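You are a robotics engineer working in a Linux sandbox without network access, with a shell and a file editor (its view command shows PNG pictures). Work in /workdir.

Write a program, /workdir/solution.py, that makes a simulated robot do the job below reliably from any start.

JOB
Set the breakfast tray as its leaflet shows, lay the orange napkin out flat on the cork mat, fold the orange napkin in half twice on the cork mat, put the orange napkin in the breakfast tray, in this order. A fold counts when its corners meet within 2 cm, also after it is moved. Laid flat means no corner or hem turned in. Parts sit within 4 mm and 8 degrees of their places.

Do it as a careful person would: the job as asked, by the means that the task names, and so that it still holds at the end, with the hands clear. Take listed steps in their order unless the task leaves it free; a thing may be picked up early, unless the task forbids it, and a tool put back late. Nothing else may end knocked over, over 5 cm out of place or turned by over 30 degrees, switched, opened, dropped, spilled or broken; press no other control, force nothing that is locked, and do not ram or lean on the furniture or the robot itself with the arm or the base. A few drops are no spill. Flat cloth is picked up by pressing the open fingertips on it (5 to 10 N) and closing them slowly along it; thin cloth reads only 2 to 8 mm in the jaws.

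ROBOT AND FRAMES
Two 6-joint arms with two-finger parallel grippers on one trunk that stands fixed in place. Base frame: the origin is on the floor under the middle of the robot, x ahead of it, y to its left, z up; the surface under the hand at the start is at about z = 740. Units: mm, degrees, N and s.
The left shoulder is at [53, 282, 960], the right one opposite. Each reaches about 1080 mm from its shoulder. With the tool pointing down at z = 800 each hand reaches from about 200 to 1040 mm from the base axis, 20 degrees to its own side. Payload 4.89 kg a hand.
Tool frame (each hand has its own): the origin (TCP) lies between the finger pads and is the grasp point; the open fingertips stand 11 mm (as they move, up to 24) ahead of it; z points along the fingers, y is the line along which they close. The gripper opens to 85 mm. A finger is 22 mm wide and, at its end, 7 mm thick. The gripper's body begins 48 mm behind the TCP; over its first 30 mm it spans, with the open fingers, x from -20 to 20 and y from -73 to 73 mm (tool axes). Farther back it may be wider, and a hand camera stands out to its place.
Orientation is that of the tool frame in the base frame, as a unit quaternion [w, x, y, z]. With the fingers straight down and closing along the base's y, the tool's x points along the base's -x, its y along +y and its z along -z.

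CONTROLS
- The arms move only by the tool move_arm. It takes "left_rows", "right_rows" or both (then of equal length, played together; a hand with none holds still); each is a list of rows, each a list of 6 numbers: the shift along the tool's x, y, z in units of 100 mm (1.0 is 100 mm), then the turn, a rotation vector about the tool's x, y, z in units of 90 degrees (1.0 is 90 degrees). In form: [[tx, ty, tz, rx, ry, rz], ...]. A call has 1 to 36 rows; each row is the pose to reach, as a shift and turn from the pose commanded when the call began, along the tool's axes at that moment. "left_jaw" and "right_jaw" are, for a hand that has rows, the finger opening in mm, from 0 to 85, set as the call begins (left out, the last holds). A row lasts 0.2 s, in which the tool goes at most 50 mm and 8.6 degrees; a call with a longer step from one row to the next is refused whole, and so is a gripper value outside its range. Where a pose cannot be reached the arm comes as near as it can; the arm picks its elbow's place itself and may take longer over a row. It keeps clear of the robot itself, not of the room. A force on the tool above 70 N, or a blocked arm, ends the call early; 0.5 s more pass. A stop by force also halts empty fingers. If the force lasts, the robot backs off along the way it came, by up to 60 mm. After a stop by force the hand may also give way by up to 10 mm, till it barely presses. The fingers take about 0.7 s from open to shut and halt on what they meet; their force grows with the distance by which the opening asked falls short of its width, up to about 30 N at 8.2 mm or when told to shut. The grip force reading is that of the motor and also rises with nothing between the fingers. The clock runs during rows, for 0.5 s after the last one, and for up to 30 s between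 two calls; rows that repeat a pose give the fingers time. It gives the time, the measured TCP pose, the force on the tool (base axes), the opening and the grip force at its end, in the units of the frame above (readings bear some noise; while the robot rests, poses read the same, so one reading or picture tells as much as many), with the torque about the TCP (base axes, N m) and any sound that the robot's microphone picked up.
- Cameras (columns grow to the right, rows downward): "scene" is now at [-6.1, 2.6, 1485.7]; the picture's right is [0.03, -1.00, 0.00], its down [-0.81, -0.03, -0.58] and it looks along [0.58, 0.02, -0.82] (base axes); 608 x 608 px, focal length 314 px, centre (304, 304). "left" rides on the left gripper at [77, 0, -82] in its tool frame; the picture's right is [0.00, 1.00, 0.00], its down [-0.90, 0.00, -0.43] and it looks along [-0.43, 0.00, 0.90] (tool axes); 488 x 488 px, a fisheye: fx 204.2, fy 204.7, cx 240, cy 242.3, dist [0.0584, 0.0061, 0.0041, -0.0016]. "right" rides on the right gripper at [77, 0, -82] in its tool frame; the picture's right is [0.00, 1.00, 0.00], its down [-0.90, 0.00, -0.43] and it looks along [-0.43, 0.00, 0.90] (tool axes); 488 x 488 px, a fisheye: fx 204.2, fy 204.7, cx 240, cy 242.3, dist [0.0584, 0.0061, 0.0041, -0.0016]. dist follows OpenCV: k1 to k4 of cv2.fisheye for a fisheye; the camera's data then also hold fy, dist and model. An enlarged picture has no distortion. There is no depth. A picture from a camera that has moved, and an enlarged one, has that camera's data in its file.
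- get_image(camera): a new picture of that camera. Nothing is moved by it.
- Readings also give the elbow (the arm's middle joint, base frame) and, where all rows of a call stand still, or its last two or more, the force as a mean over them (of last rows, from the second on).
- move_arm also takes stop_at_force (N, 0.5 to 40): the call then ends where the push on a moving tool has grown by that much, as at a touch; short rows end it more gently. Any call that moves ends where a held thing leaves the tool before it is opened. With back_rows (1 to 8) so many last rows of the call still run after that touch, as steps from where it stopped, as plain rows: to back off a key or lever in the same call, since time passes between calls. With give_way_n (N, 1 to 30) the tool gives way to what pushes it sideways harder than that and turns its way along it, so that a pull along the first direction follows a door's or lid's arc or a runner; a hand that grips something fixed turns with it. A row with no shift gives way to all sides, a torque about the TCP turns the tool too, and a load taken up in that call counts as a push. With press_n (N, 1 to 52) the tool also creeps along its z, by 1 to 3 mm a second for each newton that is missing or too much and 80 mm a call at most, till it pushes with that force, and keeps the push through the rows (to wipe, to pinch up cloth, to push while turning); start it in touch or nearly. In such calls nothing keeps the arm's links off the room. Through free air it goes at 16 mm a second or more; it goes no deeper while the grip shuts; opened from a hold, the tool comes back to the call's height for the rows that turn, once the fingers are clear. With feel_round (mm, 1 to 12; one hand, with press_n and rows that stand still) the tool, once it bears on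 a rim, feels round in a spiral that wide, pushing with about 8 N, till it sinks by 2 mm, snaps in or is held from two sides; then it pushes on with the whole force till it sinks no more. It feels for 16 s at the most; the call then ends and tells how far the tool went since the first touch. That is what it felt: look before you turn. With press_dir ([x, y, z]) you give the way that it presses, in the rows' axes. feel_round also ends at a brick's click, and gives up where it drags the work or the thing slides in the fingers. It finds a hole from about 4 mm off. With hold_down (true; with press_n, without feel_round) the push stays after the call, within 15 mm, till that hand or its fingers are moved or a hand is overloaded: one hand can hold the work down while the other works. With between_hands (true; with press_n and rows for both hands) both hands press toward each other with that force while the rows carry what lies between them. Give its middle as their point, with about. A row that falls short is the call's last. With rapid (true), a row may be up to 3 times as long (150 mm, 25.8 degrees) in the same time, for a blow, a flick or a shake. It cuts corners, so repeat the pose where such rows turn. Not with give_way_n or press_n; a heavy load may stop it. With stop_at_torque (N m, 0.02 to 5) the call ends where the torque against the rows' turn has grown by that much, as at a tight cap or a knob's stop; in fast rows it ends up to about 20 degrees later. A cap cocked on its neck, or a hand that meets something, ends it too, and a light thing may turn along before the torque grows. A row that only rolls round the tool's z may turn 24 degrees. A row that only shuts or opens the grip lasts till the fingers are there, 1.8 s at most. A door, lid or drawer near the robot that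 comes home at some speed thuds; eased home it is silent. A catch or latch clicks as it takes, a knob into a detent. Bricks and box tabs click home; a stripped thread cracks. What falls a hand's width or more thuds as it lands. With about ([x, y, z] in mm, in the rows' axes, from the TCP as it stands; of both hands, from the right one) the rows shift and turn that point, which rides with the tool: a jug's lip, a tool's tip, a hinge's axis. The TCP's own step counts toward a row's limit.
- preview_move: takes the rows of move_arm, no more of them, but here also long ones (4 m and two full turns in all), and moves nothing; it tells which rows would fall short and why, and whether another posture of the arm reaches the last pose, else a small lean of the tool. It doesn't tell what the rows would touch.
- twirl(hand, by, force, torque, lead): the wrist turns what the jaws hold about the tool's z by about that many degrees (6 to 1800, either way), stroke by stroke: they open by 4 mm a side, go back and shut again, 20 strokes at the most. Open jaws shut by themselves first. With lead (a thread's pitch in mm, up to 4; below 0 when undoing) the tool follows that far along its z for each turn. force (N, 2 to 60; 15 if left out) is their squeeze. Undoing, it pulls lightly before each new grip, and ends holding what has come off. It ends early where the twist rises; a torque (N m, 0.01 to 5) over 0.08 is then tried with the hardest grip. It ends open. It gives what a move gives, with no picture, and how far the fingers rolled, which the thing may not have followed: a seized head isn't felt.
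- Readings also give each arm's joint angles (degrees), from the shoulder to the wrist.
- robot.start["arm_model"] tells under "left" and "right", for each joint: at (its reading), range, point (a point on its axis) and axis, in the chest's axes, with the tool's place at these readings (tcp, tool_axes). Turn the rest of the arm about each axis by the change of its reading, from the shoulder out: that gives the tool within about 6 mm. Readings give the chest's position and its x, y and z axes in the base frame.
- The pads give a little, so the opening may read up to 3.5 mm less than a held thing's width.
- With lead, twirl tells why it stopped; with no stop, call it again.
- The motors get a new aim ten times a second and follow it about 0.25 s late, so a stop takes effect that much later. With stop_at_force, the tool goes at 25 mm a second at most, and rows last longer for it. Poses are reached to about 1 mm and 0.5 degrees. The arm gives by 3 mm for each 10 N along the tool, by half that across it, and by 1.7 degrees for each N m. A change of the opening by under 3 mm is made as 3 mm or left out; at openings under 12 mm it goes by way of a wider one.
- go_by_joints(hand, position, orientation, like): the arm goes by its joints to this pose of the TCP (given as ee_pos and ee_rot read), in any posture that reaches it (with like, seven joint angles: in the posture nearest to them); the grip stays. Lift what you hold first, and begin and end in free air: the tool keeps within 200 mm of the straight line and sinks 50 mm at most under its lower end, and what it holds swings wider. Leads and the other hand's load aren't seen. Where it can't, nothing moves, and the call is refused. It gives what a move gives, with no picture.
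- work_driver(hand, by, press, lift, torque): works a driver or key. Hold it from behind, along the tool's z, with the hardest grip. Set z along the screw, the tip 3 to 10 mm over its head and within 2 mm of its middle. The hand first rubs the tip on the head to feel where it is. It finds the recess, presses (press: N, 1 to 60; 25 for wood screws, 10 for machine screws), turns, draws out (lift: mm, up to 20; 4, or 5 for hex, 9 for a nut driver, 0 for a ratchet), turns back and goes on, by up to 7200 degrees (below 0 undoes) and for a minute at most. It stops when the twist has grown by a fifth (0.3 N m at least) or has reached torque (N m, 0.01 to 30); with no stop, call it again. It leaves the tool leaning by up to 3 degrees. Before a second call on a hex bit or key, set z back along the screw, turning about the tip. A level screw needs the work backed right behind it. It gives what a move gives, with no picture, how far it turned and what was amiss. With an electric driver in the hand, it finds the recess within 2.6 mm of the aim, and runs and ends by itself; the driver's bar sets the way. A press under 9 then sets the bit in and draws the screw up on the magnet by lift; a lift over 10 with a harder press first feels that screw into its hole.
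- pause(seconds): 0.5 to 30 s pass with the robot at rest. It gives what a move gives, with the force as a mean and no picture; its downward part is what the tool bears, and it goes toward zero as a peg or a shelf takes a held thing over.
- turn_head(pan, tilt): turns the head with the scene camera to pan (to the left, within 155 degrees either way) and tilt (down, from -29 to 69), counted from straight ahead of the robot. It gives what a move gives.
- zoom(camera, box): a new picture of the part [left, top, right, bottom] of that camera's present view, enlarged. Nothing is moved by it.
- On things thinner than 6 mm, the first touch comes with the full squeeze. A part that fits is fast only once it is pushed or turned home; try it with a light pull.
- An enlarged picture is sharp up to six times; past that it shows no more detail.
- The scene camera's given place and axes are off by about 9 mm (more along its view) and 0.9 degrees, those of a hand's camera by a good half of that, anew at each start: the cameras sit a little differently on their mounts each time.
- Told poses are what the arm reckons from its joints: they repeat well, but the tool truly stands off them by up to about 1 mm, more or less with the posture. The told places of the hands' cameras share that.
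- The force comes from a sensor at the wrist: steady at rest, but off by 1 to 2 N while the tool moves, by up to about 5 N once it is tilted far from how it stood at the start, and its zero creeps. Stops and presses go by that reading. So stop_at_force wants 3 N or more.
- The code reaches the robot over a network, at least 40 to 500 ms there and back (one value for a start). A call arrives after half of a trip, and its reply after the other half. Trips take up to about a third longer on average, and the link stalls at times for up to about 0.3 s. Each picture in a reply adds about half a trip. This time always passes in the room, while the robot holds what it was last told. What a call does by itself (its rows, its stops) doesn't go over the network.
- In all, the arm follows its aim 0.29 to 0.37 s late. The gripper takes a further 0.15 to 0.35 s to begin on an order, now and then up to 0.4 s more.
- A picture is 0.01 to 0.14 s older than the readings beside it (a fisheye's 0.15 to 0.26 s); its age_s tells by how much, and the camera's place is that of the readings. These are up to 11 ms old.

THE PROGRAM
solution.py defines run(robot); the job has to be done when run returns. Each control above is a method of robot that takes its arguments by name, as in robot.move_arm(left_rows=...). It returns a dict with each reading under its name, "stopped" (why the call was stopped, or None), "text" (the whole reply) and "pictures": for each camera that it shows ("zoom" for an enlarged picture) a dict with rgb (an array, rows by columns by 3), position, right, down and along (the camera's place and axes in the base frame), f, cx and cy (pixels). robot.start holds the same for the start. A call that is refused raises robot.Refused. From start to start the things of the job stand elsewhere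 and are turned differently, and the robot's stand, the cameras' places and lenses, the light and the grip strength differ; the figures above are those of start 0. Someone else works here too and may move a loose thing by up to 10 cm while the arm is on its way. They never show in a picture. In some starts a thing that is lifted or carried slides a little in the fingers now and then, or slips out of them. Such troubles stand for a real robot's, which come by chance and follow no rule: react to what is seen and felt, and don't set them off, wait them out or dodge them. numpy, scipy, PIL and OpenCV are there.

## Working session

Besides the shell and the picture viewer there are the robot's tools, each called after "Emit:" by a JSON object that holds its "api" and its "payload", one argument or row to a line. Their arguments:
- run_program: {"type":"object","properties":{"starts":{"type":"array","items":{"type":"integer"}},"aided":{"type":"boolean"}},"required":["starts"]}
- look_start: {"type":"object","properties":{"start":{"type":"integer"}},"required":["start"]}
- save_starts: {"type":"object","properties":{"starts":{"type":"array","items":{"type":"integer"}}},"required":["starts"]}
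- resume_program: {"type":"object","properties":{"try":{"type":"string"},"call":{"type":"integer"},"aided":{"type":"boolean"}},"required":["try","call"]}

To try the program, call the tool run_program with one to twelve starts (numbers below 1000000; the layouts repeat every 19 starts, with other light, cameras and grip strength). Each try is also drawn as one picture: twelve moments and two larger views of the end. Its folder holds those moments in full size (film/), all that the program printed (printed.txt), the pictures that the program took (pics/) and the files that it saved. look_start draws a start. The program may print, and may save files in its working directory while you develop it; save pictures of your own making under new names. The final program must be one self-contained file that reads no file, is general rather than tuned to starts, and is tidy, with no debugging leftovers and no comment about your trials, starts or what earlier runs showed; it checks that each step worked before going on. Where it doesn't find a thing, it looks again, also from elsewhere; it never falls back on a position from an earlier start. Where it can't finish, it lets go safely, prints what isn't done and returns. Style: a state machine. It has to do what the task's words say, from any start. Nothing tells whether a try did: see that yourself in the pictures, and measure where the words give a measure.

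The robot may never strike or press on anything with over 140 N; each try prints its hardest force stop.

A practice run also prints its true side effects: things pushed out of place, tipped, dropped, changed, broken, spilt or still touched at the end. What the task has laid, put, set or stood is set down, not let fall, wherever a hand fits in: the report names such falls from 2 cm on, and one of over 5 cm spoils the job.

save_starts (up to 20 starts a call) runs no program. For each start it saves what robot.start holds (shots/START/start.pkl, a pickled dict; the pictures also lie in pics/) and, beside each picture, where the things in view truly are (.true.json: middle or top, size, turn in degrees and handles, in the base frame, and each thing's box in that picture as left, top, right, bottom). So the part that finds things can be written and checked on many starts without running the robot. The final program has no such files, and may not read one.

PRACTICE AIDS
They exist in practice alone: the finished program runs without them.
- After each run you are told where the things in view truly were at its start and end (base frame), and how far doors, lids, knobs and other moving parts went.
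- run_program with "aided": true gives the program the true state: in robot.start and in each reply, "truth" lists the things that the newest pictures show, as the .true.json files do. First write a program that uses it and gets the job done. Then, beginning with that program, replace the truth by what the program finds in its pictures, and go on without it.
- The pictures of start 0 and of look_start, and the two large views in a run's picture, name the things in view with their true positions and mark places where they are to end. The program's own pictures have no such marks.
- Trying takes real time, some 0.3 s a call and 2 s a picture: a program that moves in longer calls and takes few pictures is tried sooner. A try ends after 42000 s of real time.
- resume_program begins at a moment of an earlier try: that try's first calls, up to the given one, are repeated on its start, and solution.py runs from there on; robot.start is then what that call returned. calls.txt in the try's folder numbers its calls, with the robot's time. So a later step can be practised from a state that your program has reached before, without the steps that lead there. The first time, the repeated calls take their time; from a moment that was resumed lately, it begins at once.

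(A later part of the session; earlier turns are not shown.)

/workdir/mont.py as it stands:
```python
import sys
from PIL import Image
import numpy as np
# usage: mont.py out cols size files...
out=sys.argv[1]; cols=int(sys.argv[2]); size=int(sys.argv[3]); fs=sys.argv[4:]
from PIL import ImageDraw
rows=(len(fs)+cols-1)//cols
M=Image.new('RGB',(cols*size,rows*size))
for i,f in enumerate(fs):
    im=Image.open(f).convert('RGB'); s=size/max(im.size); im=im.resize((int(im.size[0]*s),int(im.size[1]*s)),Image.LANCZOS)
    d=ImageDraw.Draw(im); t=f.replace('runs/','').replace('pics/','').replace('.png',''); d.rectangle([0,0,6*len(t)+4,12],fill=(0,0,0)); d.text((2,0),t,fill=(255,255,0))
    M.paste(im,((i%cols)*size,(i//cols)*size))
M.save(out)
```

Emit:
{"api": "run_program", "payload": {
  "starts": [6,8,9,10,12,13,14,16,17,18,21,30],
  "aided": true
}}

```text
start 6: the program ran to its end; ended at 612 s after 298 calls; force stops 0; side effects: none; picture: runs/040_start6/film.png
truly, at the start (base frame, mm): egg cup middle [621.0, -342.0, 763.0], turned 27.0 degrees; boiled egg middle [601.0, -432.0, 771.0], turned -120.0 degrees; salt pot middle [612.0, -111.0, 768.0], turned -59.0 degrees; pepper pot middle [629.0, -175.0, 768.0], turned 30.0 degrees; little jam jar middle [602.0, -254.0, 762.0], turned -90.0 degrees; orange napkin middle [739.0, 422.0, 762.0], its own corners [[727.0, 463.0, 741.0], [718.0, 347.0, 740.0], [724.0, 442.0, 770.0], [795.0, 525.0, 741.0]], 20% lying open; cork mat top [763.0, 125.0, 743.0], turned -90.0 degrees; breakfast tray top [788.0, -220.0, 746.0], turned -90.0 degrees; egg ring middle [601.0, -432.0, 746.0], turned -120.0 degrees; breakfast tray middle [788.0, -260.0, 752.0], turned -90.0 degrees
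truly, at the end (base frame, mm): egg cup middle [870.0, -379.0, 769.0], turned 27.0 degrees; boiled egg middle [870.0, -379.0, 797.0], turned -120.0 degrees; salt pot middle [757.0, -380.0, 774.0], turned -35.0 degrees; pepper pot middle [704.0, -380.0, 774.0], turned 30.0 degrees; little jam jar middle [811.0, -380.0, 768.0], turned -90.0 degrees; orange napkin middle [737.0, 278.0, 752.0], its own corners [[763.0, 261.0, 770.0], [685.0, 389.0, 750.0], [756.0, 248.0, 750.0], [702.0, 132.0, 744.0]], 42% lying open; cork mat top [763.0, 125.0, 743.0], turned -90.0 degrees; breakfast tray top [788.0, -220.0, 746.0], turned -90.0 degrees; rack post middle [643.0, 870.0, 872.0], turned -90.0 degrees; egg ring middle [601.0, -432.0, 746.0], turned -120.0 degrees
steps 1

start 8: the program ran to its end; ended at 778 s after 383 calls; force stops 0; side effects: bt napkin on the floor; picture: runs/040_start8/film.png
truly, at the start (base frame, mm): egg cup middle [520.0, -323.0, 763.0], turned -87.0 degrees; boiled egg middle [601.0, -479.0, 767.0], turned 123.0 degrees; salt pot middle [511.0, -108.0, 768.0], turned 157.0 degrees; pepper pot middle [503.0, -186.0, 768.0], turned -158.0 degrees; little jam jar middle [469.0, -261.0, 762.0], turned 178.0 degrees; orange napkin middle [660.0, 465.0, 761.0], its own corners [[627.0, 489.0, 742.0], [660.0, 382.0, 741.0], [742.0, 443.0, 750.0], [662.0, 570.0, 741.0]], 22% lying open; cork mat top [663.0, 125.0, 743.0], turned -90.0 degrees; breakfast tray top [688.0, -220.0, 746.0], turned -90.0 degrees; egg ring middle [506.0, -402.0, 746.0], turned -90.0 degrees; breakfast tray middle [688.0, -260.0, 752.0], turned -90.0 degrees
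truly, at the end (base frame, mm): egg cup middle [769.0, -378.0, 769.0], turned -86.0 degrees; boiled egg middle [769.0, -377.0, 797.0], turned 124.0 degrees; salt pot middle [657.0, -379.0, 774.0], turned 158.0 degrees; pepper pot middle [604.0, -380.0, 774.0], turned -157.0 degrees; little jam jar middle [710.0, -379.0, 768.0], turned 178.0 degrees; orange napkin middle [467.0, 103.0, 9.0], its own corners [[560.0, 251.0, 1.0], [550.0, 103.0, 1.0], [468.0, -81.0, 5.0], [517.0, 85.0, 3.0]], 38% lying open; cork mat top [663.0, 125.0, 743.0], turned -90.0 degrees; breakfast tray top [688.0, -220.0, 746.0], turned -90.0 degrees; rack post middle [543.0, 870.0, 872.0], turned -90.0 degrees; rack post middle [613.0, 870.0, 872.0], turned -90.0 degrees; egg ring middle [506.0, -402.0, 746.0], turned -90.0 degrees; rack post middle [683.0, 870.0, 872.0], turned -90.0 degrees
steps 1

start 9: the program ran to its end; ended at 721 s after 319 calls; force stops 0; side effects: none; picture: runs/040_start9/film.png
truly, at the start (base frame, mm): egg cup middle [645.0, -373.0, 763.0], turned -8.0 degrees; boiled egg middle [673.0, -515.0, 767.0], turned -106.0 degrees; salt pot middle [653.0, -188.0, 768.0], turned 72.0 degrees; pepper pot middle [759.0, -527.0, 768.0], turned 44.0 degrees; little jam jar middle [667.0, -300.0, 762.0], turned 73.0 degrees; orange napkin middle [785.0, 366.0, 763.0], its own corners [[781.0, 395.0, 741.0], [769.0, 280.0, 742.0], [754.0, 336.0, 786.0], [818.0, 465.0, 741.0]], 19% lying open; cork mat top [813.0, 75.0, 743.0], turned -90.0 degrees; breakfast tray top [838.0, -270.0, 746.0], turned -90.0 degrees; egg ring middle [656.0, -452.0, 746.0], turned -90.0 degrees; breakfast tray middle [838.0, -310.0, 752.0], turned -90.0 degrees
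truly, at the end (base frame, mm): egg cup middle [918.0, -429.0, 769.0], turned -17.0 degrees; boiled egg middle [919.0, -429.0, 797.0], turned -107.0 degrees; salt pot middle [806.0, -429.0, 774.0], turned 72.0 degrees; pepper pot middle [754.0, -429.0, 774.0], turned 44.0 degrees; little jam jar middle [860.0, -429.0, 768.0], turned 72.0 degrees; orange napkin middle [754.0, 295.0, 749.0], its own corners [[705.0, 222.0, 809.0], [804.0, 345.0, 754.0], [691.0, 423.0, 741.0], [680.0, 170.0, 744.0]], 37% lying open; cork mat top [813.0, 75.0, 743.0], turned -90.0 degrees; breakfast tray top [838.0, -270.0, 746.0], turned -90.0 degrees; rack post middle [693.0, 820.0, 872.0], turned -90.0 degrees; egg ring middle [656.0, -452.0, 746.0], turned -90.0 degrees
steps 1

start 10: the program ran to its end; ended at 735 s after 419 calls; force stops 0; side effects: none; picture: runs/040_start10/film.png
truly, at the start (base frame, mm): egg cup middle [304.0, -320.0, 763.0], turned -86.0 degrees; boiled egg middle [357.0, -513.0, 767.0], turned -100.0 degrees; salt pot middle [276.0, -90.0, 768.0], turned -67.0 degrees; pepper pot middle [273.0, -212.0, 768.0], turned 132.0 degrees; little jam jar middle [332.0, -235.0, 762.0], turned -95.0 degrees; orange napkin middle [419.0, 458.0, 762.0], its own corners [[398.0, 476.0, 741.0], [432.0, 374.0, 743.0], [368.0, 499.0, 754.0], [419.0, 560.0, 741.0]], 17% lying open; cork mat top [463.0, 125.0, 743.0], turned -90.0 degrees; breakfast tray top [488.0, -220.0, 746.0], turned -90.0 degrees; breakfast tray middle [488.0, -260.0, 752.0], turned -90.0 degrees; breakfast tray leaflet middle [796.0, -89.0, 873.0], turned -82.0 degrees; egg ring middle [306.0, -402.0, 746.0], turned -90.0 degrees
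truly, at the end (base frame, mm): egg cup middle [567.0, -379.0, 769.0], turned -86.0 degrees; boiled egg middle [567.0, -379.0, 798.0], turned -101.0 degrees; salt pot middle [455.0, -379.0, 774.0], turned -104.0 degrees; pepper pot middle [402.0, -379.0, 774.0], turned 101.0 degrees; little jam jar middle [509.0, -380.0, 768.0], turned -96.0 degrees; orange napkin middle [459.0, 269.0, 753.0], its own corners [[452.0, 402.0, 741.0], [478.0, 289.0, 748.0], [593.0, 145.0, 744.0], [441.0, 168.0, 760.0]], 39% lying open; cork mat top [463.0, 125.0, 743.0], turned -90.0 degrees; breakfast tray top [487.0, -220.0, 746.0], turned -90.0 degrees; rack post middle [483.0, 870.0, 872.0], turned -90.0 degrees; rack post middle [413.0, 870.0, 872.0], turned -90.0 degrees; rack post middle [553.0, 870.0, 872.0], turned -90.0 degrees; rack post middle [343.0, 870.0, 872.0], turned -90.0 degrees; lemon square middle [488.0, -812.0, 762.0], turned -92.0 degrees; brownie middle [388.0, -812.0, 762.0], turned -87.0 degrees; egg ring middle [306.0, -402.0, 746.0], turned -90.0 degrees
steps 1

start 12: the program ran to its end; ended at 720 s after 361 calls; force stops 0; side effects: none; picture: runs/040_start12/film.png
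truly, at the start (base frame, mm): egg cup middle [635.0, -317.0, 763.0], turned -136.0 degrees; boiled egg middle [649.0, -492.0, 767.0], turned 72.0 degrees; salt pot middle [673.0, -117.0, 768.0], turned -19.0 degrees; pepper pot middle [612.0, -147.0, 768.0], turned 69.0 degrees; little jam jar middle [676.0, -193.0, 762.0], turned -30.0 degrees; orange napkin middle [791.0, 414.0, 759.0], its own corners [[752.0, 440.0, 741.0], [764.0, 333.0, 743.0], [877.0, 357.0, 750.0], [798.0, 519.0, 741.0]], 27% lying open; cork mat top [813.0, 125.0, 743.0], turned -90.0 degrees; breakfast tray top [838.0, -220.0, 746.0], turned -90.0 degrees; egg ring middle [656.0, -402.0, 746.0], turned -90.0 degrees; breakfast tray middle [838.0, -260.0, 752.0], turned -90.0 degrees
truly, at the end (base frame, mm): egg cup middle [917.0, -381.0, 769.0], turned -136.0 degrees; boiled egg middle [917.0, -381.0, 797.0], turned 73.0 degrees; salt pot middle [806.0, -379.0, 774.0], turned -16.0 degrees; pepper pot middle [752.0, -378.0, 774.0], turned 69.0 degrees; little jam jar middle [860.0, -380.0, 768.0], turned -33.0 degrees; orange napkin middle [768.0, 310.0, 751.0], its own corners [[641.0, 258.0, 744.0], [815.0, 368.0, 761.0], [765.0, 248.0, 762.0], [800.0, 149.0, 744.0]], 42% lying open; cork mat top [813.0, 125.0, 743.0], turned -90.0 degrees; breakfast tray top [837.0, -220.0, 746.0], turned -90.0 degrees
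steps 1

start 13: the program ran to its end; ended at 602 s after 283 calls; force stops 0; side effects: none; picture: runs/040_start13/film.png
truly, at the start (base frame, mm): egg cup middle [676.0, -323.0, 763.0], turned -90.0 degrees; boiled egg middle [697.0, -496.0, 767.0], turned 25.0 degrees; salt pot middle [614.0, -178.0, 768.0], turned -75.0 degrees; pepper pot middle [650.0, -85.0, 768.0], turned -9.0 degrees; little jam jar middle [674.0, -253.0, 762.0], turned -64.0 degrees; orange napkin middle [879.0, 426.0, 762.0], its own corners [[844.0, 438.0, 743.0], [888.0, 346.0, 742.0], [842.0, 396.0, 780.0], [839.0, 506.0, 741.0]], 18% lying open; cork mat top [813.0, 125.0, 743.0], turned -90.0 degrees; breakfast tray top [838.0, -220.0, 746.0], turned -90.0 degrees; egg ring middle [656.0, -402.0, 746.0], turned -90.0 degrees; breakfast tray middle [838.0, -260.0, 752.0], turned -90.0 degrees
truly, at the end (base frame, mm): egg cup middle [918.0, -380.0, 769.0], turned -50.0 degrees; boiled egg middle [918.0, -380.0, 798.0], turned 25.0 degrees; salt pot middle [806.0, -378.0, 774.0], turned -76.0 degrees; pepper pot middle [753.0, -378.0, 774.0], turned -9.0 degrees; little jam jar middle [861.0, -378.0, 768.0], turned -59.0 degrees; orange napkin middle [861.0, 67.0, 750.0], its own corners [[766.0, 13.0, 752.0], [767.0, 172.0, 751.0], [885.0, 203.0, 744.0], [866.0, 95.0, 744.0]], 45% lying open; cork mat top [813.0, 125.0, 743.0], turned -90.0 degrees; breakfast tray top [838.0, -220.0, 746.0], turned -90.0 degrees; rack post middle [693.0, 870.0, 872.0], turned -90.0 degrees
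steps 1

start 14: the program ran to its end; ended at 462 s after 324 calls; force stops 0; side effects: bt napkin is still touched; picture: runs/040_start14/film.png
truly, at the start (base frame, mm): egg cup middle [248.0, -669.0, 763.0], turned -108.0 degrees; boiled egg middle [295.0, -572.0, 767.0], turned 139.0 degrees; salt pot middle [380.0, -494.0, 768.0], turned -135.0 degrees; pepper pot middle [352.0, -542.0, 768.0], turned -121.0 degrees; little jam jar middle [320.0, -634.0, 762.0], turned -144.0 degrees; orange napkin middle [854.0, -250.0, 763.0], its own corners [[865.0, -211.0, 741.0], [785.0, -297.0, 743.0], [850.0, -216.0, 767.0], [958.0, -195.0, 741.0]], 20% lying open; cork mat top [663.0, -486.0, 743.0], turned -135.0 degrees; breakfast tray top [437.0, -748.0, 746.0], turned -135.0 degrees; egg ring middle [180.0, -748.0, 746.0], turned -135.0 degrees; breakfast tray middle [409.0, -776.0, 752.0], turned -135.0 degrees; lemon square middle [18.0, -1167.0, 762.0], turned -137.0 degrees; brownie middle [-52.0, -1096.0, 762.0], turned -132.0 degrees; breakfast tray leaflet middle [596.0, -1009.0, 873.0], turned -132.0 degrees
truly, at the end (base frame, mm): egg cup middle [381.0, -919.0, 769.0], turned -109.0 degrees; boiled egg middle [381.0, -919.0, 797.0], turned 119.0 degrees; salt pot middle [302.0, -839.0, 774.0], turned -96.0 degrees; pepper pot middle [265.0, -802.0, 774.0], turned -123.0 degrees; little jam jar middle [340.0, -877.0, 768.0], turned -145.0 degrees; orange napkin middle [651.0, -308.0, 863.0], its own corners [[566.0, -251.0, 858.0], [740.0, -312.0, 926.0], [725.0, -326.0, 744.0], [633.0, -328.0, 744.0]], 19% lying open; cork mat top [663.0, -486.0, 743.0], turned -135.0 degrees; breakfast tray top [437.0, -748.0, 746.0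], turned -135.0 degrees
pkin out flat", 30)
    ~~~~~~~~~~~~^^^^^^^^^^^^^^^^^^^^^^^^^^^^^^^
  File "solution.py", line 845, in attempt
    raise Stuck("could not " + what)
<run_path>.Stuck: could not lay the napkin out flat

pkin out flat", 30)
    ~~~~~~~~~~~~^^^^^^^^^^^^^^^^^^^^^^^^^^^^^^^
  File "solution.py", line 845, in attempt
    raise Stuck("could not " + what)
<run_path>.Stuck: could not lay the napkin out flat

steps 1

start 16: the program ran to its end; ended at 199 s after 163 calls; force stops 0; side effects: none; picture: runs/040_start16/film.png
truly, at the start (base frame, mm): egg cup middle [662.0, -384.0, 763.0], turned -93.0 degrees; boiled egg middle [661.0, -506.0, 771.0], turned -78.0 degrees; salt pot middle [605.0, -87.0, 768.0], turned -94.0 degrees; pepper pot middle [677.0, -232.0, 768.0], turned 162.0 degrees; little jam jar middle [641.0, -306.0, 762.0], turned -81.0 degrees; orange napkin middle [854.0, 369.0, 760.0], its own corners [[823.0, 384.0, 741.0], [879.0, 289.0, 741.0], [840.0, 369.0, 776.0], [837.0, 489.0, 741.0]], 23% lying open; cork mat top [813.0, 75.0, 743.0], turned -90.0 degrees; breakfast tray top [838.0, -270.0, 746.0], turned -90.0 degrees; egg ring middle [661.0, -506.0, 746.0], turned -78.0 degrees; breakfast tray middle [838.0, -310.0, 752.0], turned -90.0 degrees
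truly, at the end (base frame, mm): egg cup middle [919.0, -430.0, 769.0], turned -75.0 degrees; boiled egg middle [919.0, -430.0, 797.0], turned -76.0 degrees; salt pot middle [605.0, -87.0, 768.0], turned -94.0 degrees; pepper pot middle [677.0, -232.0, 768.0], turned 162.0 degrees; little jam jar middle [863.0, -429.0, 773.0], turned -77.0 degrees; orange napkin middle [854.0, 369.0, 760.0], its own corners [[823.0, 384.0, 741.0], [879.0, 289.0, 741.0], [840.0, 369.0, 776.0], [837.0, 489.0, 741.0]], 23% lying open; cork mat top [813.0, 75.0, 743.0], turned -90.0 degrees; breakfast tray top [838.0, -270.0, 746.0], turned -90.0 degrees; rack post middle [693.0, 820.0, 872.0], turned -90.0 degrees; egg ring middle [661.0, -508.0, 746.0], turned -77.0 degrees
 in search_parts
    tries = self.attempt("find the " + self.part.name, 5)
  File "solution.py", line 845, in attempt
    raise Stuck("could not " + what)
<run_path>.Stuck: could not find the jam jar

 in search_parts
    tries = self.attempt("find the " + self.part.name, 5)
  File "solution.py", line 845, in attempt
    raise Stuck("could not " + what)
<run_path>.Stuck: could not find the jam jar

steps 0

start 17: the program ran to its end; ended at 718 s after 324 calls; force stops 0; side effects: none; picture: runs/040_start17/film.png
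truly, at the start (base frame, mm): egg cup middle [545.0, -356.0, 763.0], turned -94.0 degrees; boiled egg middle [584.0, -555.0, 767.0], turned 112.0 degrees; salt pot middle [558.0, -161.0, 768.0], turned 160.0 degrees; pepper pot middle [528.0, -221.0, 768.0], turned -87.0 degrees; little jam jar middle [541.0, -290.0, 762.0], turned -92.0 degrees; orange napkin middle [702.0, 375.0, 759.0], its own corners [[662.0, 389.0, 741.0], [683.0, 289.0, 742.0], [725.0, 470.0, 754.0], [678.0, 458.0, 741.0]], 22% lying open; cork mat top [713.0, 75.0, 743.0], turned -90.0 degrees; breakfast tray top [738.0, -270.0, 746.0], turned -90.0 degrees; egg ring middle [556.0, -452.0, 746.0], turned -90.0 degrees; breakfast tray middle [738.0, -310.0, 752.0], turned -90.0 degrees
truly, at the end (base frame, mm): egg cup middle [820.0, -429.0, 769.0], turned -55.0 degrees; boiled egg middle [820.0, -429.0, 797.0], turned 111.0 degrees; salt pot middle [708.0, -430.0, 774.0], turned 160.0 degrees; pepper pot middle [655.0, -430.0, 774.0], turned -87.0 degrees; little jam jar middle [762.0, -430.0, 768.0], turned -94.0 degrees; orange napkin middle [794.0, 76.0, 748.0], its own corners [[771.0, -124.0, 745.0], [735.0, 83.0, 745.0], [916.0, 178.0, 741.0], [645.0, 137.0, 744.0]], 53% lying open; cork mat top [713.0, 75.0, 743.0], turned -90.0 degrees; breakfast tray top [738.0, -270.0, 746.0], turned -90.0 degrees; rack post middle [593.0, 820.0, 872.0], turned -90.0 degrees; rack post middle [663.0, 820.0, 872.0], turned -90.0 degrees; egg ring middle [556.0, -452.0, 746.0], turned -90.0 degrees
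steps 1

start 18: the program ran to its end; ended at 696 s after 301 calls; force stops 0; side effects: none; picture: runs/040_start18/film.png
truly, at the start (base frame, mm): egg cup middle [574.0, -320.0, 763.0], turned -86.0 degrees; boiled egg middle [617.0, -505.0, 767.0], turned 174.0 degrees; salt pot middle [559.0, -115.0, 768.0], turned 152.0 degrees; pepper pot middle [561.0, -185.0, 768.0], turned 82.0 degrees; little jam jar middle [575.0, -249.0, 762.0], turned -103.0 degrees; orange napkin middle [700.0, 451.0, 761.0], its own corners [[663.0, 457.0, 741.0], [720.0, 365.0, 741.0], [637.0, 474.0, 747.0], [657.0, 535.0, 741.0]], 20% lying open; cork mat top [713.0, 125.0, 743.0], turned -90.0 degrees; breakfast tray top [738.0, -220.0, 746.0], turned -90.0 degrees; egg ring middle [556.0, -402.0, 746.0], turned -90.0 degrees; breakfast tray middle [738.0, -260.0, 752.0], turned -90.0 degrees
truly, at the end (base frame, mm): egg cup middle [818.0, -381.0, 769.0], turned -82.0 degrees; boiled egg middle [818.0, -381.0, 797.0], turned 174.0 degrees; salt pot middle [706.0, -381.0, 774.0], turned 147.0 degrees; pepper pot middle [654.0, -380.0, 774.0], turned 82.0 degrees; little jam jar middle [760.0, -381.0, 768.0], turned -83.0 degrees; orange napkin middle [789.0, 99.0, 751.0], its own corners [[808.0, 187.0, 744.0], [778.0, -7.0, 745.0], [808.0, -38.0, 750.0], [666.0, 182.0, 758.0]], 37% lying open; cork mat top [713.0, 125.0, 743.0], turned -90.0 degrees; breakfast tray top [738.0, -221.0, 746.0], turned -90.0 degrees; rack post middle [593.0, 870.0, 872.0], turned -90.0 degrees; egg ring middle [556.0, -402.0, 746.0], turned -90.0 degrees; rack post middle [663.0, 870.0, 872.0], turned -90.0 degrees
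steps 1

start 21: the program ran to its end; ended at 678 s after 317 calls; force stops 0; side effects: bt napkin on the floor; picture: runs/040_start21/film.png
truly, at the start (base frame, mm): egg cup middle [447.0, -327.0, 763.0], turned 118.0 degrees; boiled egg middle [446.0, -642.0, 767.0], turned 97.0 degrees; salt pot middle [469.0, -488.0, 768.0], turned 155.0 degrees; pepper pot middle [407.0, -243.0, 768.0], turned 135.0 degrees; little jam jar middle [456.0, -409.0, 762.0], turned 104.0 degrees; orange napkin middle [592.0, 258.0, 761.0], its own corners [[566.0, 281.0, 741.0], [604.0, 177.0, 743.0], [542.0, 284.0, 741.0], [581.0, 363.0, 741.0]], 19% lying open; cork mat top [613.0, -25.0, 743.0], turned -90.0 degrees; breakfast tray top [638.0, -370.0, 746.0], turned -90.0 degrees; breakfast tray middle [638.0, -410.0, 752.0], turned -90.0 degrees; egg ring middle [456.0, -552.0, 746.0], turned -90.0 degrees; breakfast tray leaflet middle [922.0, -429.0, 873.0], turned -83.0 degrees
truly, at the end (base frame, mm): egg cup middle [717.0, -530.0, 769.0], turned 118.0 degrees; boiled egg middle [717.0, -530.0, 797.0], turned 97.0 degrees; salt pot middle [605.0, -529.0, 774.0], turned 155.0 degrees; pepper pot middle [552.0, -528.0, 774.0], turned 134.0 degrees; little jam jar middle [659.0, -530.0, 768.0], turned 103.0 degrees; orange napkin middle [369.0, 106.0, 17.0], its own corners [[454.0, 18.0, 6.0], [382.0, 244.0, 19.0], [332.0, 132.0, 21.0], [337.0, 173.0, 3.0]], 24% lying open; cork mat top [613.0, -25.0, 743.0], turned -90.0 degrees; breakfast tray top [637.0, -370.0, 746.0], turned -90.0 degrees; rack post middle [493.0, 720.0, 872.0], turned -90.0 degrees; rack post middle [563.0, 720.0, 872.0], turned -90.0 degrees; rack post middle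 [633.0, 720.0, 872.0], turned -90.0 degrees; egg ring middle [456.0, -552.0, 746.0], turned -90.0 degrees; rack post middle [703.0, 720.0, 872.0], turned -90.0 degrees
steps 1

start 30: the program ran to its end; ended at 722 s after 339 calls; force stops 0; side effects: none; picture: runs/040_start30/film.png
truly, at the start (base frame, mm): egg cup middle [749.0, -420.0, 763.0], turned -77.0 degrees; boiled egg middle [675.0, -278.0, 767.0], turned -47.0 degrees; salt pot middle [633.0, -57.0, 768.0], turned -101.0 degrees; pepper pot middle [627.0, -119.0, 768.0], turned -100.0 degrees; little jam jar middle [645.0, -186.0, 762.0], turned -13.0 degrees; orange napkin middle [843.0, 474.0, 759.0], its own corners [[812.0, 479.0, 743.0], [851.0, 384.0, 742.0], [792.0, 528.0, 764.0], [805.0, 546.0, 741.0]], 20% lying open; cork mat top [813.0, 175.0, 743.0], turned -90.0 degrees; breakfast tray top [838.0, -170.0, 746.0], turned -90.0 degrees; egg ring middle [656.0, -352.0, 746.0], turned -90.0 degrees; breakfast tray middle [838.0, -210.0, 752.0], turned -90.0 degrees
truly, at the end (base frame, mm): egg cup middle [919.0, -330.0, 769.0], turned -82.0 degrees; boiled egg middle [919.0, -330.0, 797.0], turned -46.0 degrees; salt pot middle [807.0, -329.0, 774.0], turned -131.0 degrees; pepper pot middle [754.0, -329.0, 774.0], turned -100.0 degrees; little jam jar middle [861.0, -329.0, 768.0], turned -11.0 degrees; orange napkin middle [599.0, 155.0, 705.0], its own corners [[567.0, 35.0, 696.0], [597.0, 37.0, 610.0], [575.0, 296.0, 599.0], [594.0, 261.0, 762.0]], 24% lying open; cork mat top [813.0, 175.0, 743.0], turned -90.0 degrees; breakfast tray top [838.0, -170.0, 746.0], turned -90.0 degrees
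steps 1
```

```bash
cd /workdir && python3 sm.py 040 | sed 's/choose pick carry seat check/P/g; s/choose search//g; s/lay_across!S/X/g; s/next_edge([^)]*) //g; s/ edge([^)]*)//g'; python3 fd.py 040
```

```text
040_start6   [298 611.4s r3821 (.2) s P P P choose tell_salt pick start_over searchs choose tell_salt pick carry seat!S check P choose find INS heap(.19) draw(.26) draw(.31) X(.34) X(.39) regroup(.41) draw!R(.11) INS!R!R!S(.25) heap(.23) draw(.24) draw(.47) X(.47) X(.46) next_edge draw!R(.15) INS(.19) heap(.17) draw(.42) edge
040_start8   [383 778.1s r3950 (.22) s P P P choose tell_salt pick carry seat!S!S check choose pick carry seat!S check choose find INS heap(.23) draw(.32) draw(.48) X(.62) X(.69) INS(.7) sides(.63) spread!S(.63) slide_back(.0) INS fold_once{25,28}(.55) INS sides(.51) spread!S(.68) slide_back(.87) INS sides(.8) spread!S(.62) slide_back(.0) INS fold_once{25,27}(.55) INS sides(.5) spread!S(.72) slide_back(.92) INS sides(.84) spread!S(.62) slide_back(.0) INS fold_once{26,26}(.52) INS sides(.44) spread!S(.38) slide_back INS find find INS
040_start9   [319 721.1s r3892 (.19) s P P P choose tell_salt pick carry seat check P choose find INS heap(.18) draw(.41) draw(.44) X(.48) X(.73) INS(.73) sides(.67) spread!S(.6) slide_back(.98) INS fold_once{22,36}(.52) INS sides(.49) spread!S(.72) slide_back(.98) INS sides(.9) spread!S(.62) slide_back(.98) INS sides(.91) spread!L(.7) regroup draw!R(.19) INS!R(.24) INS heap(.24) draw(.24) draw
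040_start10   [419 735.1s r3872 (.17) s P P choose pick carry seat start_over!S!S searchs P s s choose tell_salt pick start_over searchs s s choose tell_salt pick carry seat check choose pick carry seat!S!S check choose find INS heap(.16) draw(.29) draw(.46) draw!L(.45) INS draw(.33) draw(.35) draw(.26) draw(.39) draw(.29) draw(.27) draw(.43) draw
040_start12   [361 719.7s r3783 (.27) s P choose pick carry seat!S check P choose tell_salt pick carry seat check choose pick carry seat!S check choose find INS heap(.27) draw(.32) draw(.5) X(.69) INS(.71) sides(.67) spread!S(.61) slide_back(.97) INS fold_once{17,36}(.51) INS sides(.48) spread!S(.72) slide_back(.99) INS fold_once{2,13}(.49) fold_twice{179}(.33) INS heap(.31) draw(.33) draw(.38) draw(.32) draw(.41) regroup(.42) INS
040_start13   [283 601.8s r3914 (.18) s P P P choose tell_salt pick carry seat check P choose find INS heap(.16) draw(.25) draw(.45) X(.4) X(.55) INS(.56) sides(.52) spread!S(.42) regroup draw!R(.13) INS(.23) INS heap(.19) draw(.39) draw(.35) X(.41) X(.57) X
040_start14   [324 461.8s r2960 (.2) s choose pick carry seat!S!S check P P choose tell_salt pick carry seat!S check choose pick carry seat!S!S check choose find INS heap(.17) draw(.27) draw(.48) edge!L(.48) regroup(.48) draw!L(.21) INS!R!R(.2) INS!R!R(.2) heap!R!R(.18) INS!R!R(.2) heap!R!R(.18) INS!R!R(.2) heap!R!R(.18) INS!R!R(.2) heap!R!R(.18) INS!R!R(.2) heap!R!R(.18) INS!R!R(.2) heap!R!R(.18) INS!R!R(.2) heap!R!R(.18) INS!R!R(.2) heap!R!R(.18) INS!R!R(.2) heap!R!R(.18) INS!R!R(.2) heap!R!R(.18) INS!R!R(.2) heap!R!R(.18) INS!R!R(.2) heap!R!R(.18) INS!R!R(.2) heap!R!R(.18) INS!R!R(.2) heap!R!R(.18) INS!R!R(.2) heap!R!R(.18) INS!R!R(.2) heap!R!R(.18) INS!R!R(.2) heap!R!R(.18) INS!R!R(.2) heap!R!R(.18) INS!R!R(.2) heap!R!R(.18) INS!R!R(.2) heap!R!R(.18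) INS!R!R(.2) heap!R!R(.18) INS!R!R(.2) heap!R!R(.18) INS!R!R(.2) heap!R!R(.18) INS!R!R(.2) heap!R!R(.17) INS!R!R(.19) heap!R!R(.17) INS!R!R(.19) heap!R!R(.17) INS!R!R(.19) heap!R!R(.17) INS!R!R(.19) heap!R!R(.17) INSraise Stuck("could not " + what)<run_path>.Stuck: could not lay the napkin out flat INSraise Stuck("could not " + what)<run_path>.Stuck: could not lay the napkin out flat!R!R
040_start16   [163 199.1s r549 (.23) s choose pick carry!L start_over searchs P P choose pick carry seat!S!S check searchs choose pick s s s choose pick s sraise Stuck("could not " + what)<run_path>.Stuck: could not find the jam jar searchsraise Stuck("could not " + what)<run_path>.Stuck: could not find the jam jar
040_start17   [324 718.3s r3927 (.22) s P choose pick carry seat!S check choose pick start_over searchs P choose tell_salt pick carry seat check choose pick carry seat!S!S check choose find INS heap(.22) draw(.35) draw(.47) X(.52) X(.72) INS sides(.66) spread!S(.63) slide_back(.99) INS fold_once{18,35}(.53) INS sides(.48) spread!L(.38) regroup(.38) draw!R(.12) INS!R!R(.25) INS heap(.23) draw(.26) draw(.31) draw(.35) X
040_start18   [301 695.4s r3810 (.2) s choose pick carry!L start_over searchs choose pick s P P P choose tell_salt pick carry seat!S!S check choose pick carry seat!S check choose find INS heap(.2) draw(.23) draw(.31) draw(.37) draw(.36) draw(.41) draw(.3) draw(.51) X(.36) X(.37) next_edge!R!R(.37) regroup draw!R(.37) INS!R!R(.37) INS edge
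040_start21   [317 677.5s r3790 (.19) s P P P choose tell_salt pick carry seat check P choose find INS heap(.19) draw(.24) draw(.34) draw(.38) draw(.38) X(.37) X(.67) INS(.71) sides(.7) spread!S(.65) slide_back(.96) INS fold_once{17,34}(.51) INS sides(.48) spread!S(.71) slide_back(.98) INS fold_once{14,29}(.49) INS sides(.46) spread!S(.14) regroup
040_start30   [339 721.8s r4110 (.2) s choose pick start_over searchs P P P s choose tell_salt pick carry seat check P choose find INS heap(.17) draw(.24) draw!L(.24) INS heap(.22) draw(.22) draw(.41) draw(.41) draw(.39) X(.61) INS(.61) sides(.54) spread!L(.27) regroup(.27) draw!R(.13) INS!R(.18) INS heap(.18) draw(.25) draw(.33) X(.46) X(.61) INS(.61) sides(.53) spread!S(.31) regroup
start8 L halves 151 139 z0 8 2 -> [-28.  -3.   2.] | R halves 153 140 z0 3 0 -> [-25.   0.   1.]
start8 L halves 152 142 z0 0 1 -> [-27.  -2.   1.] | R halves 151 139 z0 1 0 -> [-25.  -1.   1.]
start8 L halves 153 141 z0 0 0 -> [-26.  -3.   1.] | R halves 150 138 z0 0 0 -> [-26.   0.  -4.]
start9 L halves 139 140 z0 0 0 -> [-21.  27. -10.] | R halves 149 141 z0 3 10 -> [  3. -18.  12.]
start12 L halves 148 143 z0 0 1 -> [  7. -15.   2.] | R halves 153 137 z0 0 7 -> [-33.  14.   7.]
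start12 L halves 151 139 z0 0 1 -> [1. 0. 2.] | R halves 151 141 z0 0 6 -> [-12.  -0.   6.]
start17 L halves 149 141 z0 8 3 -> [  0. -18.   3.] | R halves 150 140 z0 0 0 -> [-28.  20.  -5.]
start21 L halves 140 142 z0 7 0 -> [ 10. -13.   3.] | R halves 148 138 z0 13 2 -> [-29.  18.   5.]
start21 L halves 144 141 z0 8 1 -> [  8. -11.   4.] | R halves 148 139 z0 10 2 -> [-24.  16.   2.]
```

```bash
cd /workdir; cat > st <<'E'
#!/bin/bash
# ./st TRY STATE [n]: compact log of the n-th visit of a state
./lg $1 | awk -v s="STATE $2" -v n=${3:-1} '/^STATE/{on=0; if($0==s){c++; if(c==n) on=1}} on'
E
chmod +x st; ./st 040_start8 fold_once; ./st 040_start17 fold_once; ./st 035_start4 fold_once
```

```text
STATE fold_once
 [217 408.4s] l=21 l_jaw=42.0 r=21 r_jaw=42.0 | l [643,264,809] o42.5 g0.1 | r [643,-11,809] o42.5 g0.1 
 [218 409.6s] l=2 r=2 | l [644,266,770] o42.5 g0.1 | r [644,-12,770] o42.5 g0.0 
 [219 410.9s] press_n=7.0 l=3 r=3 | l [644,266,767] o42.7 g1.3 | r [644,-12,766] o42.7 g0.8 
 [220 412.8s] press_n=7.0 l=3 l_jaw=14.0 r=3 r_jaw=14.0 | l [644,266,769] o13.9 g0.5 | r [644,-12,768] o13.9 g0.5 
 nap [[786,276,751],[521,274,746],[520,-22,744],[787,-18,747]] 0.9 758.0
 [221 415.1s] l=3 l_jaw=0.0 r=3 r_jaw=0.0 | l [644,266,769] o1.9 g38.5 | r [644,-12,768] o1.9 g38.6 
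 nap [[785,275,751],[528,273,746],[525,-22,744],[785,-18,747]] 0.89 758.0
 [222 416.4s] l=3 r=3 | l [644,264,855] o1.9 g38.7 | r [645,-12,855] o1.9 g38.7 
 nap [[744,272,751],[580,271,744],[581,-22,744],[747,-17,747]] 0.57 844.0
 [223 418.6s] l=7 r=7 | l [548,250,916] o1.9 g39.2 | r [550,-27,916] o1.9 g38.2 
 nap [[574,254,750],[543,254,778],[550,-36,773],[560,-32,745]] 0.11 906.0
 [224 421.5s] r=11 l=11 | l [713,250,792] o1.9 g38.9 | r [714,-28,791] o1.9 g38.3 
 nap [[578,257,744],[605,258,746],[602,-37,745],[581,-34,744]] 0.5 781.0
 [225 423.3s] r=5 l=5 | l [748,250,773] o1.9 g38.5 | r [749,-25,773] o1.9 g38.8 
 nap [[604,260,744],[632,257,747],[631,-37,745],[606,-37,744]] 0.53 762.0
 [226 425.2s] l=2 l_jaw=52.0 r=2 r_jaw=52.0 | l [749,251,773] o52.1 g0.0 | r [749,-26,773] o52.3 g0.1 
 nap [[604,260,744],[632,257,746],[631,-37,745],[606,-37,744]] 0.55 756.0
 [227 426.5s] l=3 r=3 | l [748,251,830] o52.1 g0.1 | r [750,-26,829] o52.3 g0.0 
 [228 431.4s] r=21 r_jaw=85.0 l=21 l_jaw=85.0 | l [760,76,990] o84.7 g0.0 | r [468,-546,1120] o85.2 g0.1 
 -> cloth 10 area 0.568 [([765,-37],83),([762,263],85),([602,260],94),([606,-36],96)]
RESULT fold_once sides [159.9 298.8 162.5 298] gaps [1.6 1.5 5.1 5] | open 0.55 top 756.0 z [744. 746. 745. 744.] d01,12,23,30,02,13 [ 28.2 294. 25. 297. 298.2 295]
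STATE fold_once
 [235 468.0s] l=23 l_jaw=42.0 r=23 r_jaw=42.0 | l [700,217,811] o42.0 g0.0 | r [690,-64,806] o42.4 g0.0 
 [236 469.6s] l=2 r=2 | l [700,215,770] o42.0 g0.0 | r [690,-61,770] o42.4 g0.0 
 [237 471.0s] press_n=7.0 l=3 r=3 | l [700,215,766] o42.8 g0.4 | r [691,-61,767] o43.2 g1.4 
 [238 474.0s] press_n=7.0 l=3 l_jaw=14.0 r=3 r_jaw=14.0 | l [700,215,768] o13.3 g1.4 | r [691,-61,769] o13.7 g1.2 
 nap [[839,223,752],[574,223,748],[565,-71,744],[830,-71,744]] 0.92 761.0
 [239 480.3s] l=3 l_jaw=0.0 r=3 r_jaw=0.0 | l [701,215,768] o4.0 g3.0 | r [690,-61,769] o3.6 g5.0 
 nap [[835,225,752],[575,224,746],[570,-72,744],[829,-69,744]] 0.89 762.0
 [240 482.4s] l=3 r=3 | l [699,215,855] o2.0 g21.5 | r [690,-62,855] o2.3 g2.1 
 nap [[782,229,749],[614,215,745],[623,-78,744],[790,-59,744]] 0.58 843.0
 [241 484.7s] l=7 r=7 | l [599,199,917] o2.0 g21.4 | r [600,-77,916] o2.3 g2.6 
 nap [[623,211,765],[597,198,761],[595,-94,773],[607,-73,746]] 0.11 905.0
 [242 487.8s] r=11 l=11 | l [764,200,792] o2.0 g21.8 | r [764,-78,792] o2.3 g2.5 
 nap [[643,218,744],[641,201,749],[649,-94,744],[625,-74,749]] 0.49 780.0
 [243 489.7s] r=5 l=5 | l [799,199,773] o2.0 g21.8 | r [800,-79,772] o2.3 g2.4 
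 nap [[669,216,744],[670,198,749],[683,-97,744],[654,-77,749]] 0.51 761.0
 [244 491.7s] l=2 l_jaw=52.0 r=2 r_jaw=52.0 | l [798,199,773] o52.4 g0.1 | r [800,-78,773] o52.4 g0.1 
 nap [[670,216,744],[670,198,747],[682,-97,744],[654,-77,749]] 0.53 759.0
 [245 493.2s] l=3 r=3 | l [798,199,829] o52.4 g0.2 | r [800,-77,830] o52.4 g0.1 
 [246 498.6s] r=23 r_jaw=85.0 l=23 l_jaw=85.0 | l [811,24,991] o85.2 g0.1 | r [444,-612,1123] o85.2 g0.0 
 -> cloth 10 area 0.546 [([687,-98],139),([812,-91],87),([799,210],112),([670,217],89),([654,-80],121)]
RESULT fold_once sides [159.9 300.5 145.4 314] gaps [ 0.4 6.4 5.8 18] | open 0.53 top 759.0 z [744. 747. 744. 749.] d01,12,23,30,02,13 [ 18.2 295.3 34.8 293.5 313.2 275]
STATE fold_once
 [131 354.3s] l=21 l_jaw=42.0 r=21 r_jaw=42.0 | l [642,256,810] o42.5 g0.0 | r [649,-15,812] o41.9 g0.1 
 [132 355.7s] l=2 r=2 | l [642,256,770] o42.5 g0.0 | r [652,-18,769] o41.9 g0.0 
 [133 357.3s] press_n=7.0 l=3 r=3 | l [642,256,767] o42.5 g0.6 | r [652,-18,765] o42.5 g1.2 
 [134 360.1s] press_n=7.0 l=3 l_jaw=14.0 r=3 r_jaw=14.0 | l [642,255,769] o14.8 g1.2 | r [653,-18,768] o13.1 g1.0 
 nap [[512,264,744],[779,269,744],[791,-26,744],[524,-30,744]] 0.93 760.0
 [135 366.5s] l=3 l_jaw=0.0 r=3 r_jaw=0.0 | l [642,255,769] o2.0 g20.2 | r [653,-17,768] o4.3 g3.9 
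 nap [[515,263,744],[773,269,744],[787,-26,744],[526,-30,744]] 0.91 762.0
 [136 368.7s] l=3 r=3 | l [642,256,855] o2.0 g19.5 | r [652,-18,854] o2.0 g21.9 
 nap [[555,263,744],[720,266,744],[737,-25,744],[570,-29,744]] 0.58 845.0
 [137 371.7s] l=10 r=10 | l [609,314,917] o2.0 g19.4 | r [470,77,917] o2.0 g22.1 
 nap [[623,313,759],[623,308,761],[477,60,761],[475,71,765]] 0.11 907.0
 [138 374.8s] r=10 l=10 | l [751,231,791] o2.0 g20.7 | r [612,-4,791] o2.0 g21.9 
 nap [[647,303,744],[655,297,744],[505,43,746],[500,53,744]] 0.48 781.0
 [139 376.8s] r=5 l=5 | l [780,214,773] o2.0 g19.8 | r [642,-23,773] o2.0 g22.0 
 nap [[671,290,744],[674,285,744],[527,31,744],[526,38,744]] 0.49 763.0
 [140 378.8s] l=2 l_jaw=52.0 r=2 r_jaw=52.0 | l [780,214,773] o52.4 g0.0 | r [642,-23,773] o52.0 g0.1 
 nap [[671,290,744],[675,285,744],[527,31,744],[526,38,744]] 0.51 757.0
 [141 380.4s] l=3 r=3 | l [780,214,829] o52.4 g0.0 | r [642,-22,830] o52.0 g0.1 
 [142 385.2s] r=19 r_jaw=85.0 l=19 l_jaw=85.0 | l [732,90,1001] o85.1 g0.2 | r [473,-543,1120] o84.8 g0.1 
 -> cloth 12 area 0.525 [([649,-41],84),([800,217],85),([673,291],90),([527,32],94)]
RESULT fold_once sides [151. 294.1 150.1 301] gaps [2. 0.9 5.1 9] | open 0.51 top 757.0 z [744. 744. 744. 744.] d01,12,23,30,02,13 [ 6.4 294. 7.1 290.7 296.3 288]
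```

```bash
cd /workdir; grep VARIANT runs/040_start12/log.txt; ./st 040_start12 fold_twice; python3 mont.py pics/m.png 5 320 runs/040_start12/c*.jpg
```

```text
VARIANT 40.0
STATE fold_twice
 [286 526.6s] r=9 r_jaw=40.0 l=9 l_jaw=40.0 | l [748,-27,811] o40.5 g0.0 | r [456,-586,1119] o40.0 g0.1 
 [287 527.7s] l=2 | l [747,-28,770] o40.5 g0.1 
 nap [[677,-41,744],[678,256,749],[677,256,750],[689,-41,749]] 0.49 754.0
 [288 529.0s] press_n=7.0 l=3 | l [748,-28,765] o40.5 g0.1 
 nap [[677,-41,744],[678,256,749],[677,256,750],[689,-41,748]] 0.49 753.0
 [289 530.3s] press_n=7.0 l=3 l_jaw=26.7 | l [748,-21,767] o26.8 g0.3 
 nap [[677,-42,744],[678,256,748],[677,256,750],[689,-41,747]] 0.49 753.0
 [290 532.2s] press_n=7.0 l=3 l_jaw=13.3 | l [748,-15,768] o12.0 g4.1 
 nap [[681,-42,747],[678,256,748],[677,256,750],[695,-38,759]] 0.46 767.0
 [291 534.1s] l=3 l_jaw=0.0 | l [748,-8,768] o8.0 g33.2 
 nap [[688,-40,757],[678,256,748],[677,256,750],[701,-28,771]] 0.46 771.0
 [292 538.9s] l=20 | l [746,222,772] o8.0 g33.7 
 nap [[636,81,744],[678,256,748],[677,256,750],[726,191,774]] 0.32 779.0
 [293 540.8s] l=2 l_jaw=52.0 | l [746,223,771] o52.0 g0.1 
 nap [[635,82,744],[678,256,749],[677,256,750],[713,166,751]] 0.32 778.0
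 [294 542.1s] l=3 | l [746,223,830] o52.0 g0.1 
 nap [[635,82,744],[678,256,749],[677,256,750],[724,171,756]] 0.33 778.0
 [295 544.6s] r=9 r_jaw=85.0 l=9 l_jaw=85.0 | l [820,159,932] o85.2 g0.1 | r [456,-586,1120] o85.2 g0.0 
 -> cloth 14 area 0.354 [([823,102],108),([826,254],91),([676,257],88),([635,81],104),([656,36],73)]
RESULT fold_twice sides [207.2 151.8 136.7 247] gaps [ 1.5 2.6 0.6 30] | open 0.33 top 778.0 z [744. 749. 750. 756.] d01,12,23,30,02,13 [179.3 1.4 97.3 126.4 179.1 96]
```

View /workdir/pics/m.png

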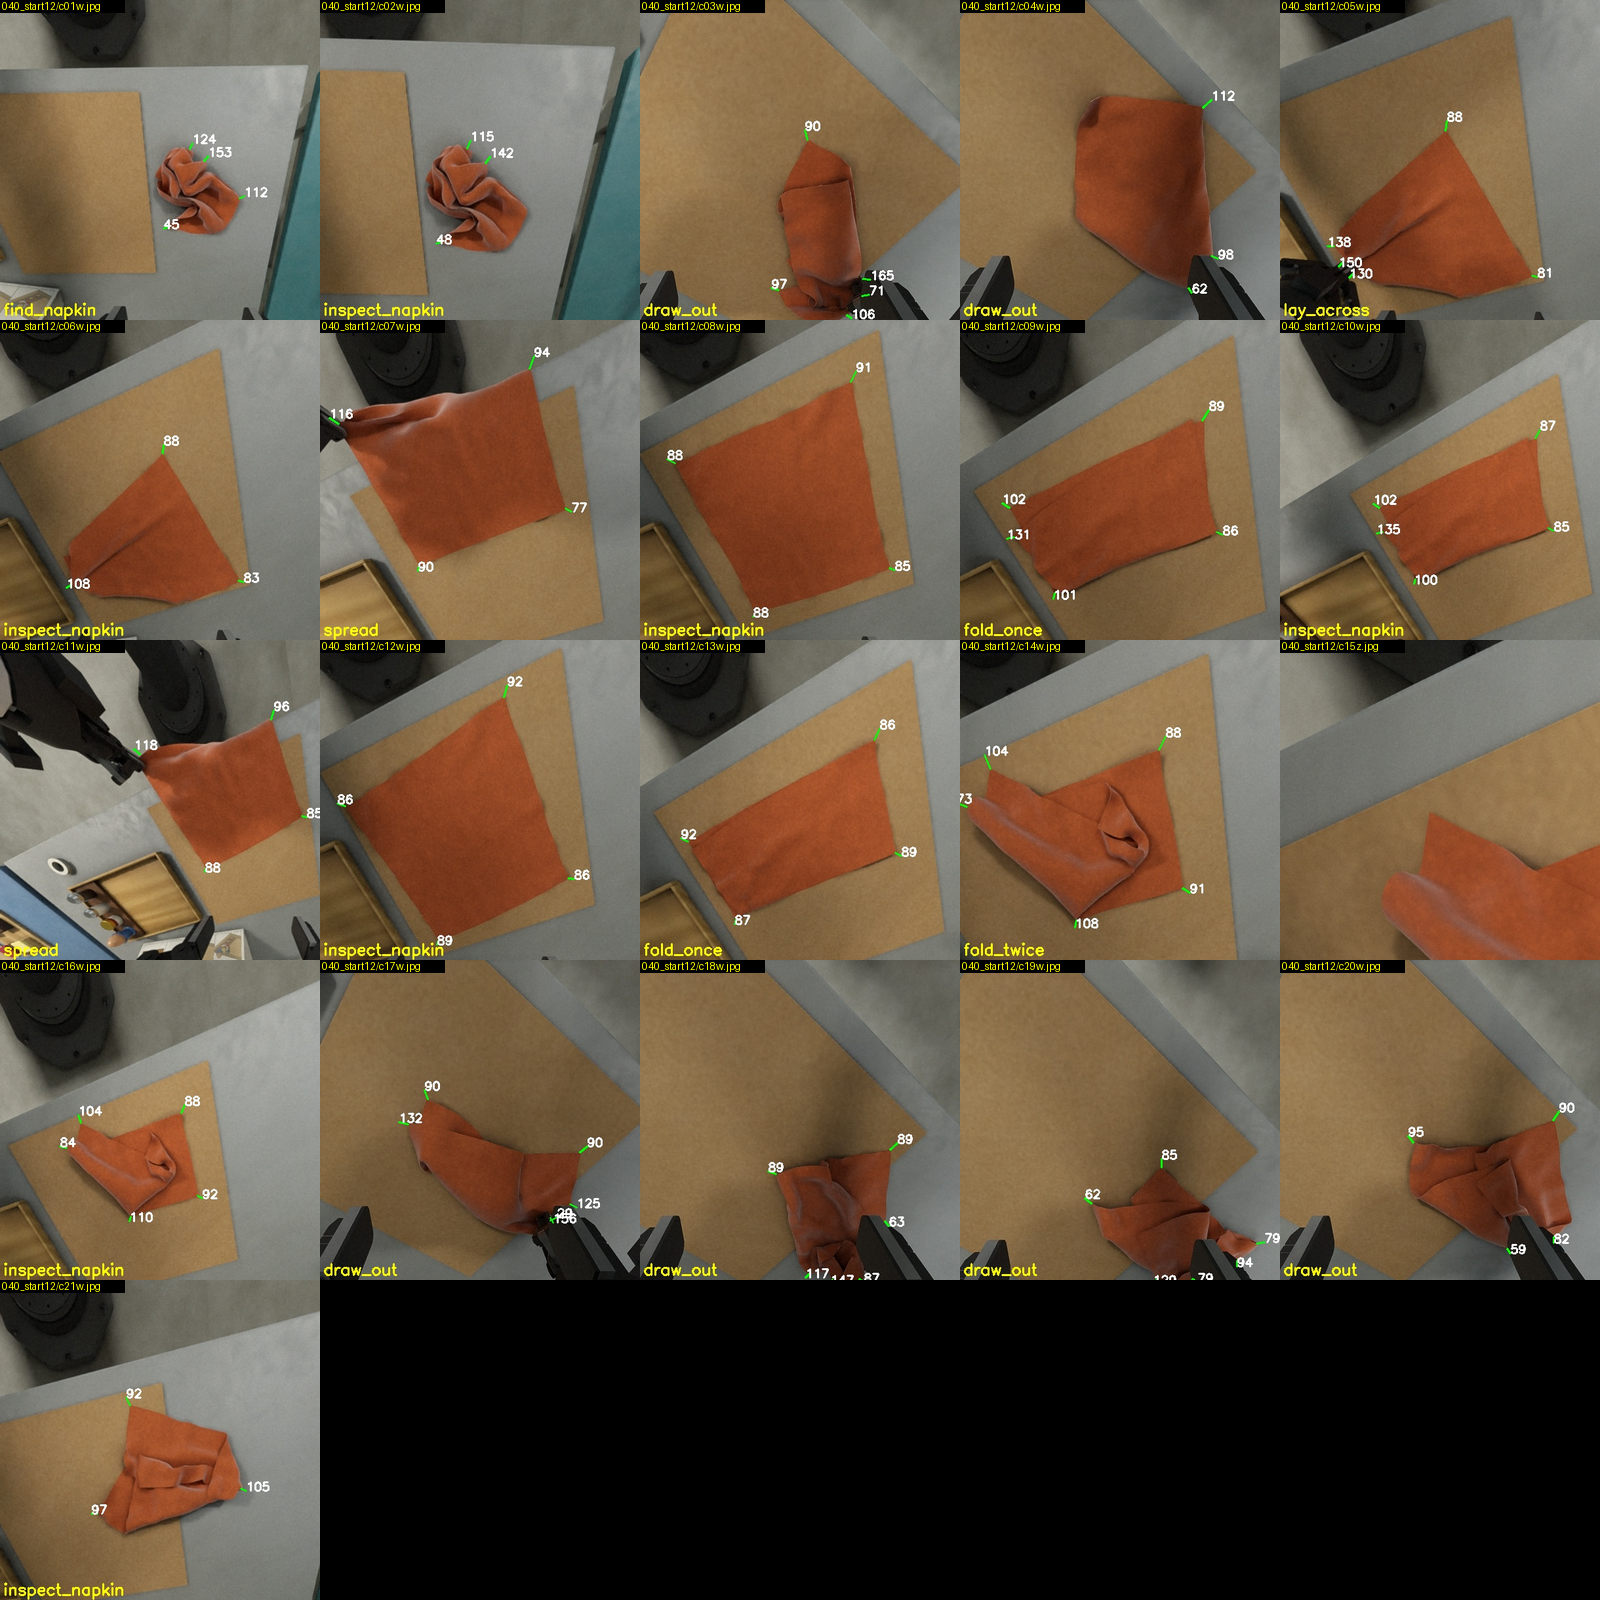

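```bash
cd /workdir; python3 mont.py pics/m.png 6 270 runs/040_start10/c0[2-9]*.jpg runs/040_start10/c1[0-3]*.jpg runs/040_start18/c0[2-9]*.jpg runs/040_start18/c1[0-3]*.jpg runs/040_start21/c0[2-7]*.jpg runs/040_start6/c0[2-7]*.jpg
```

```text
(no output)
```

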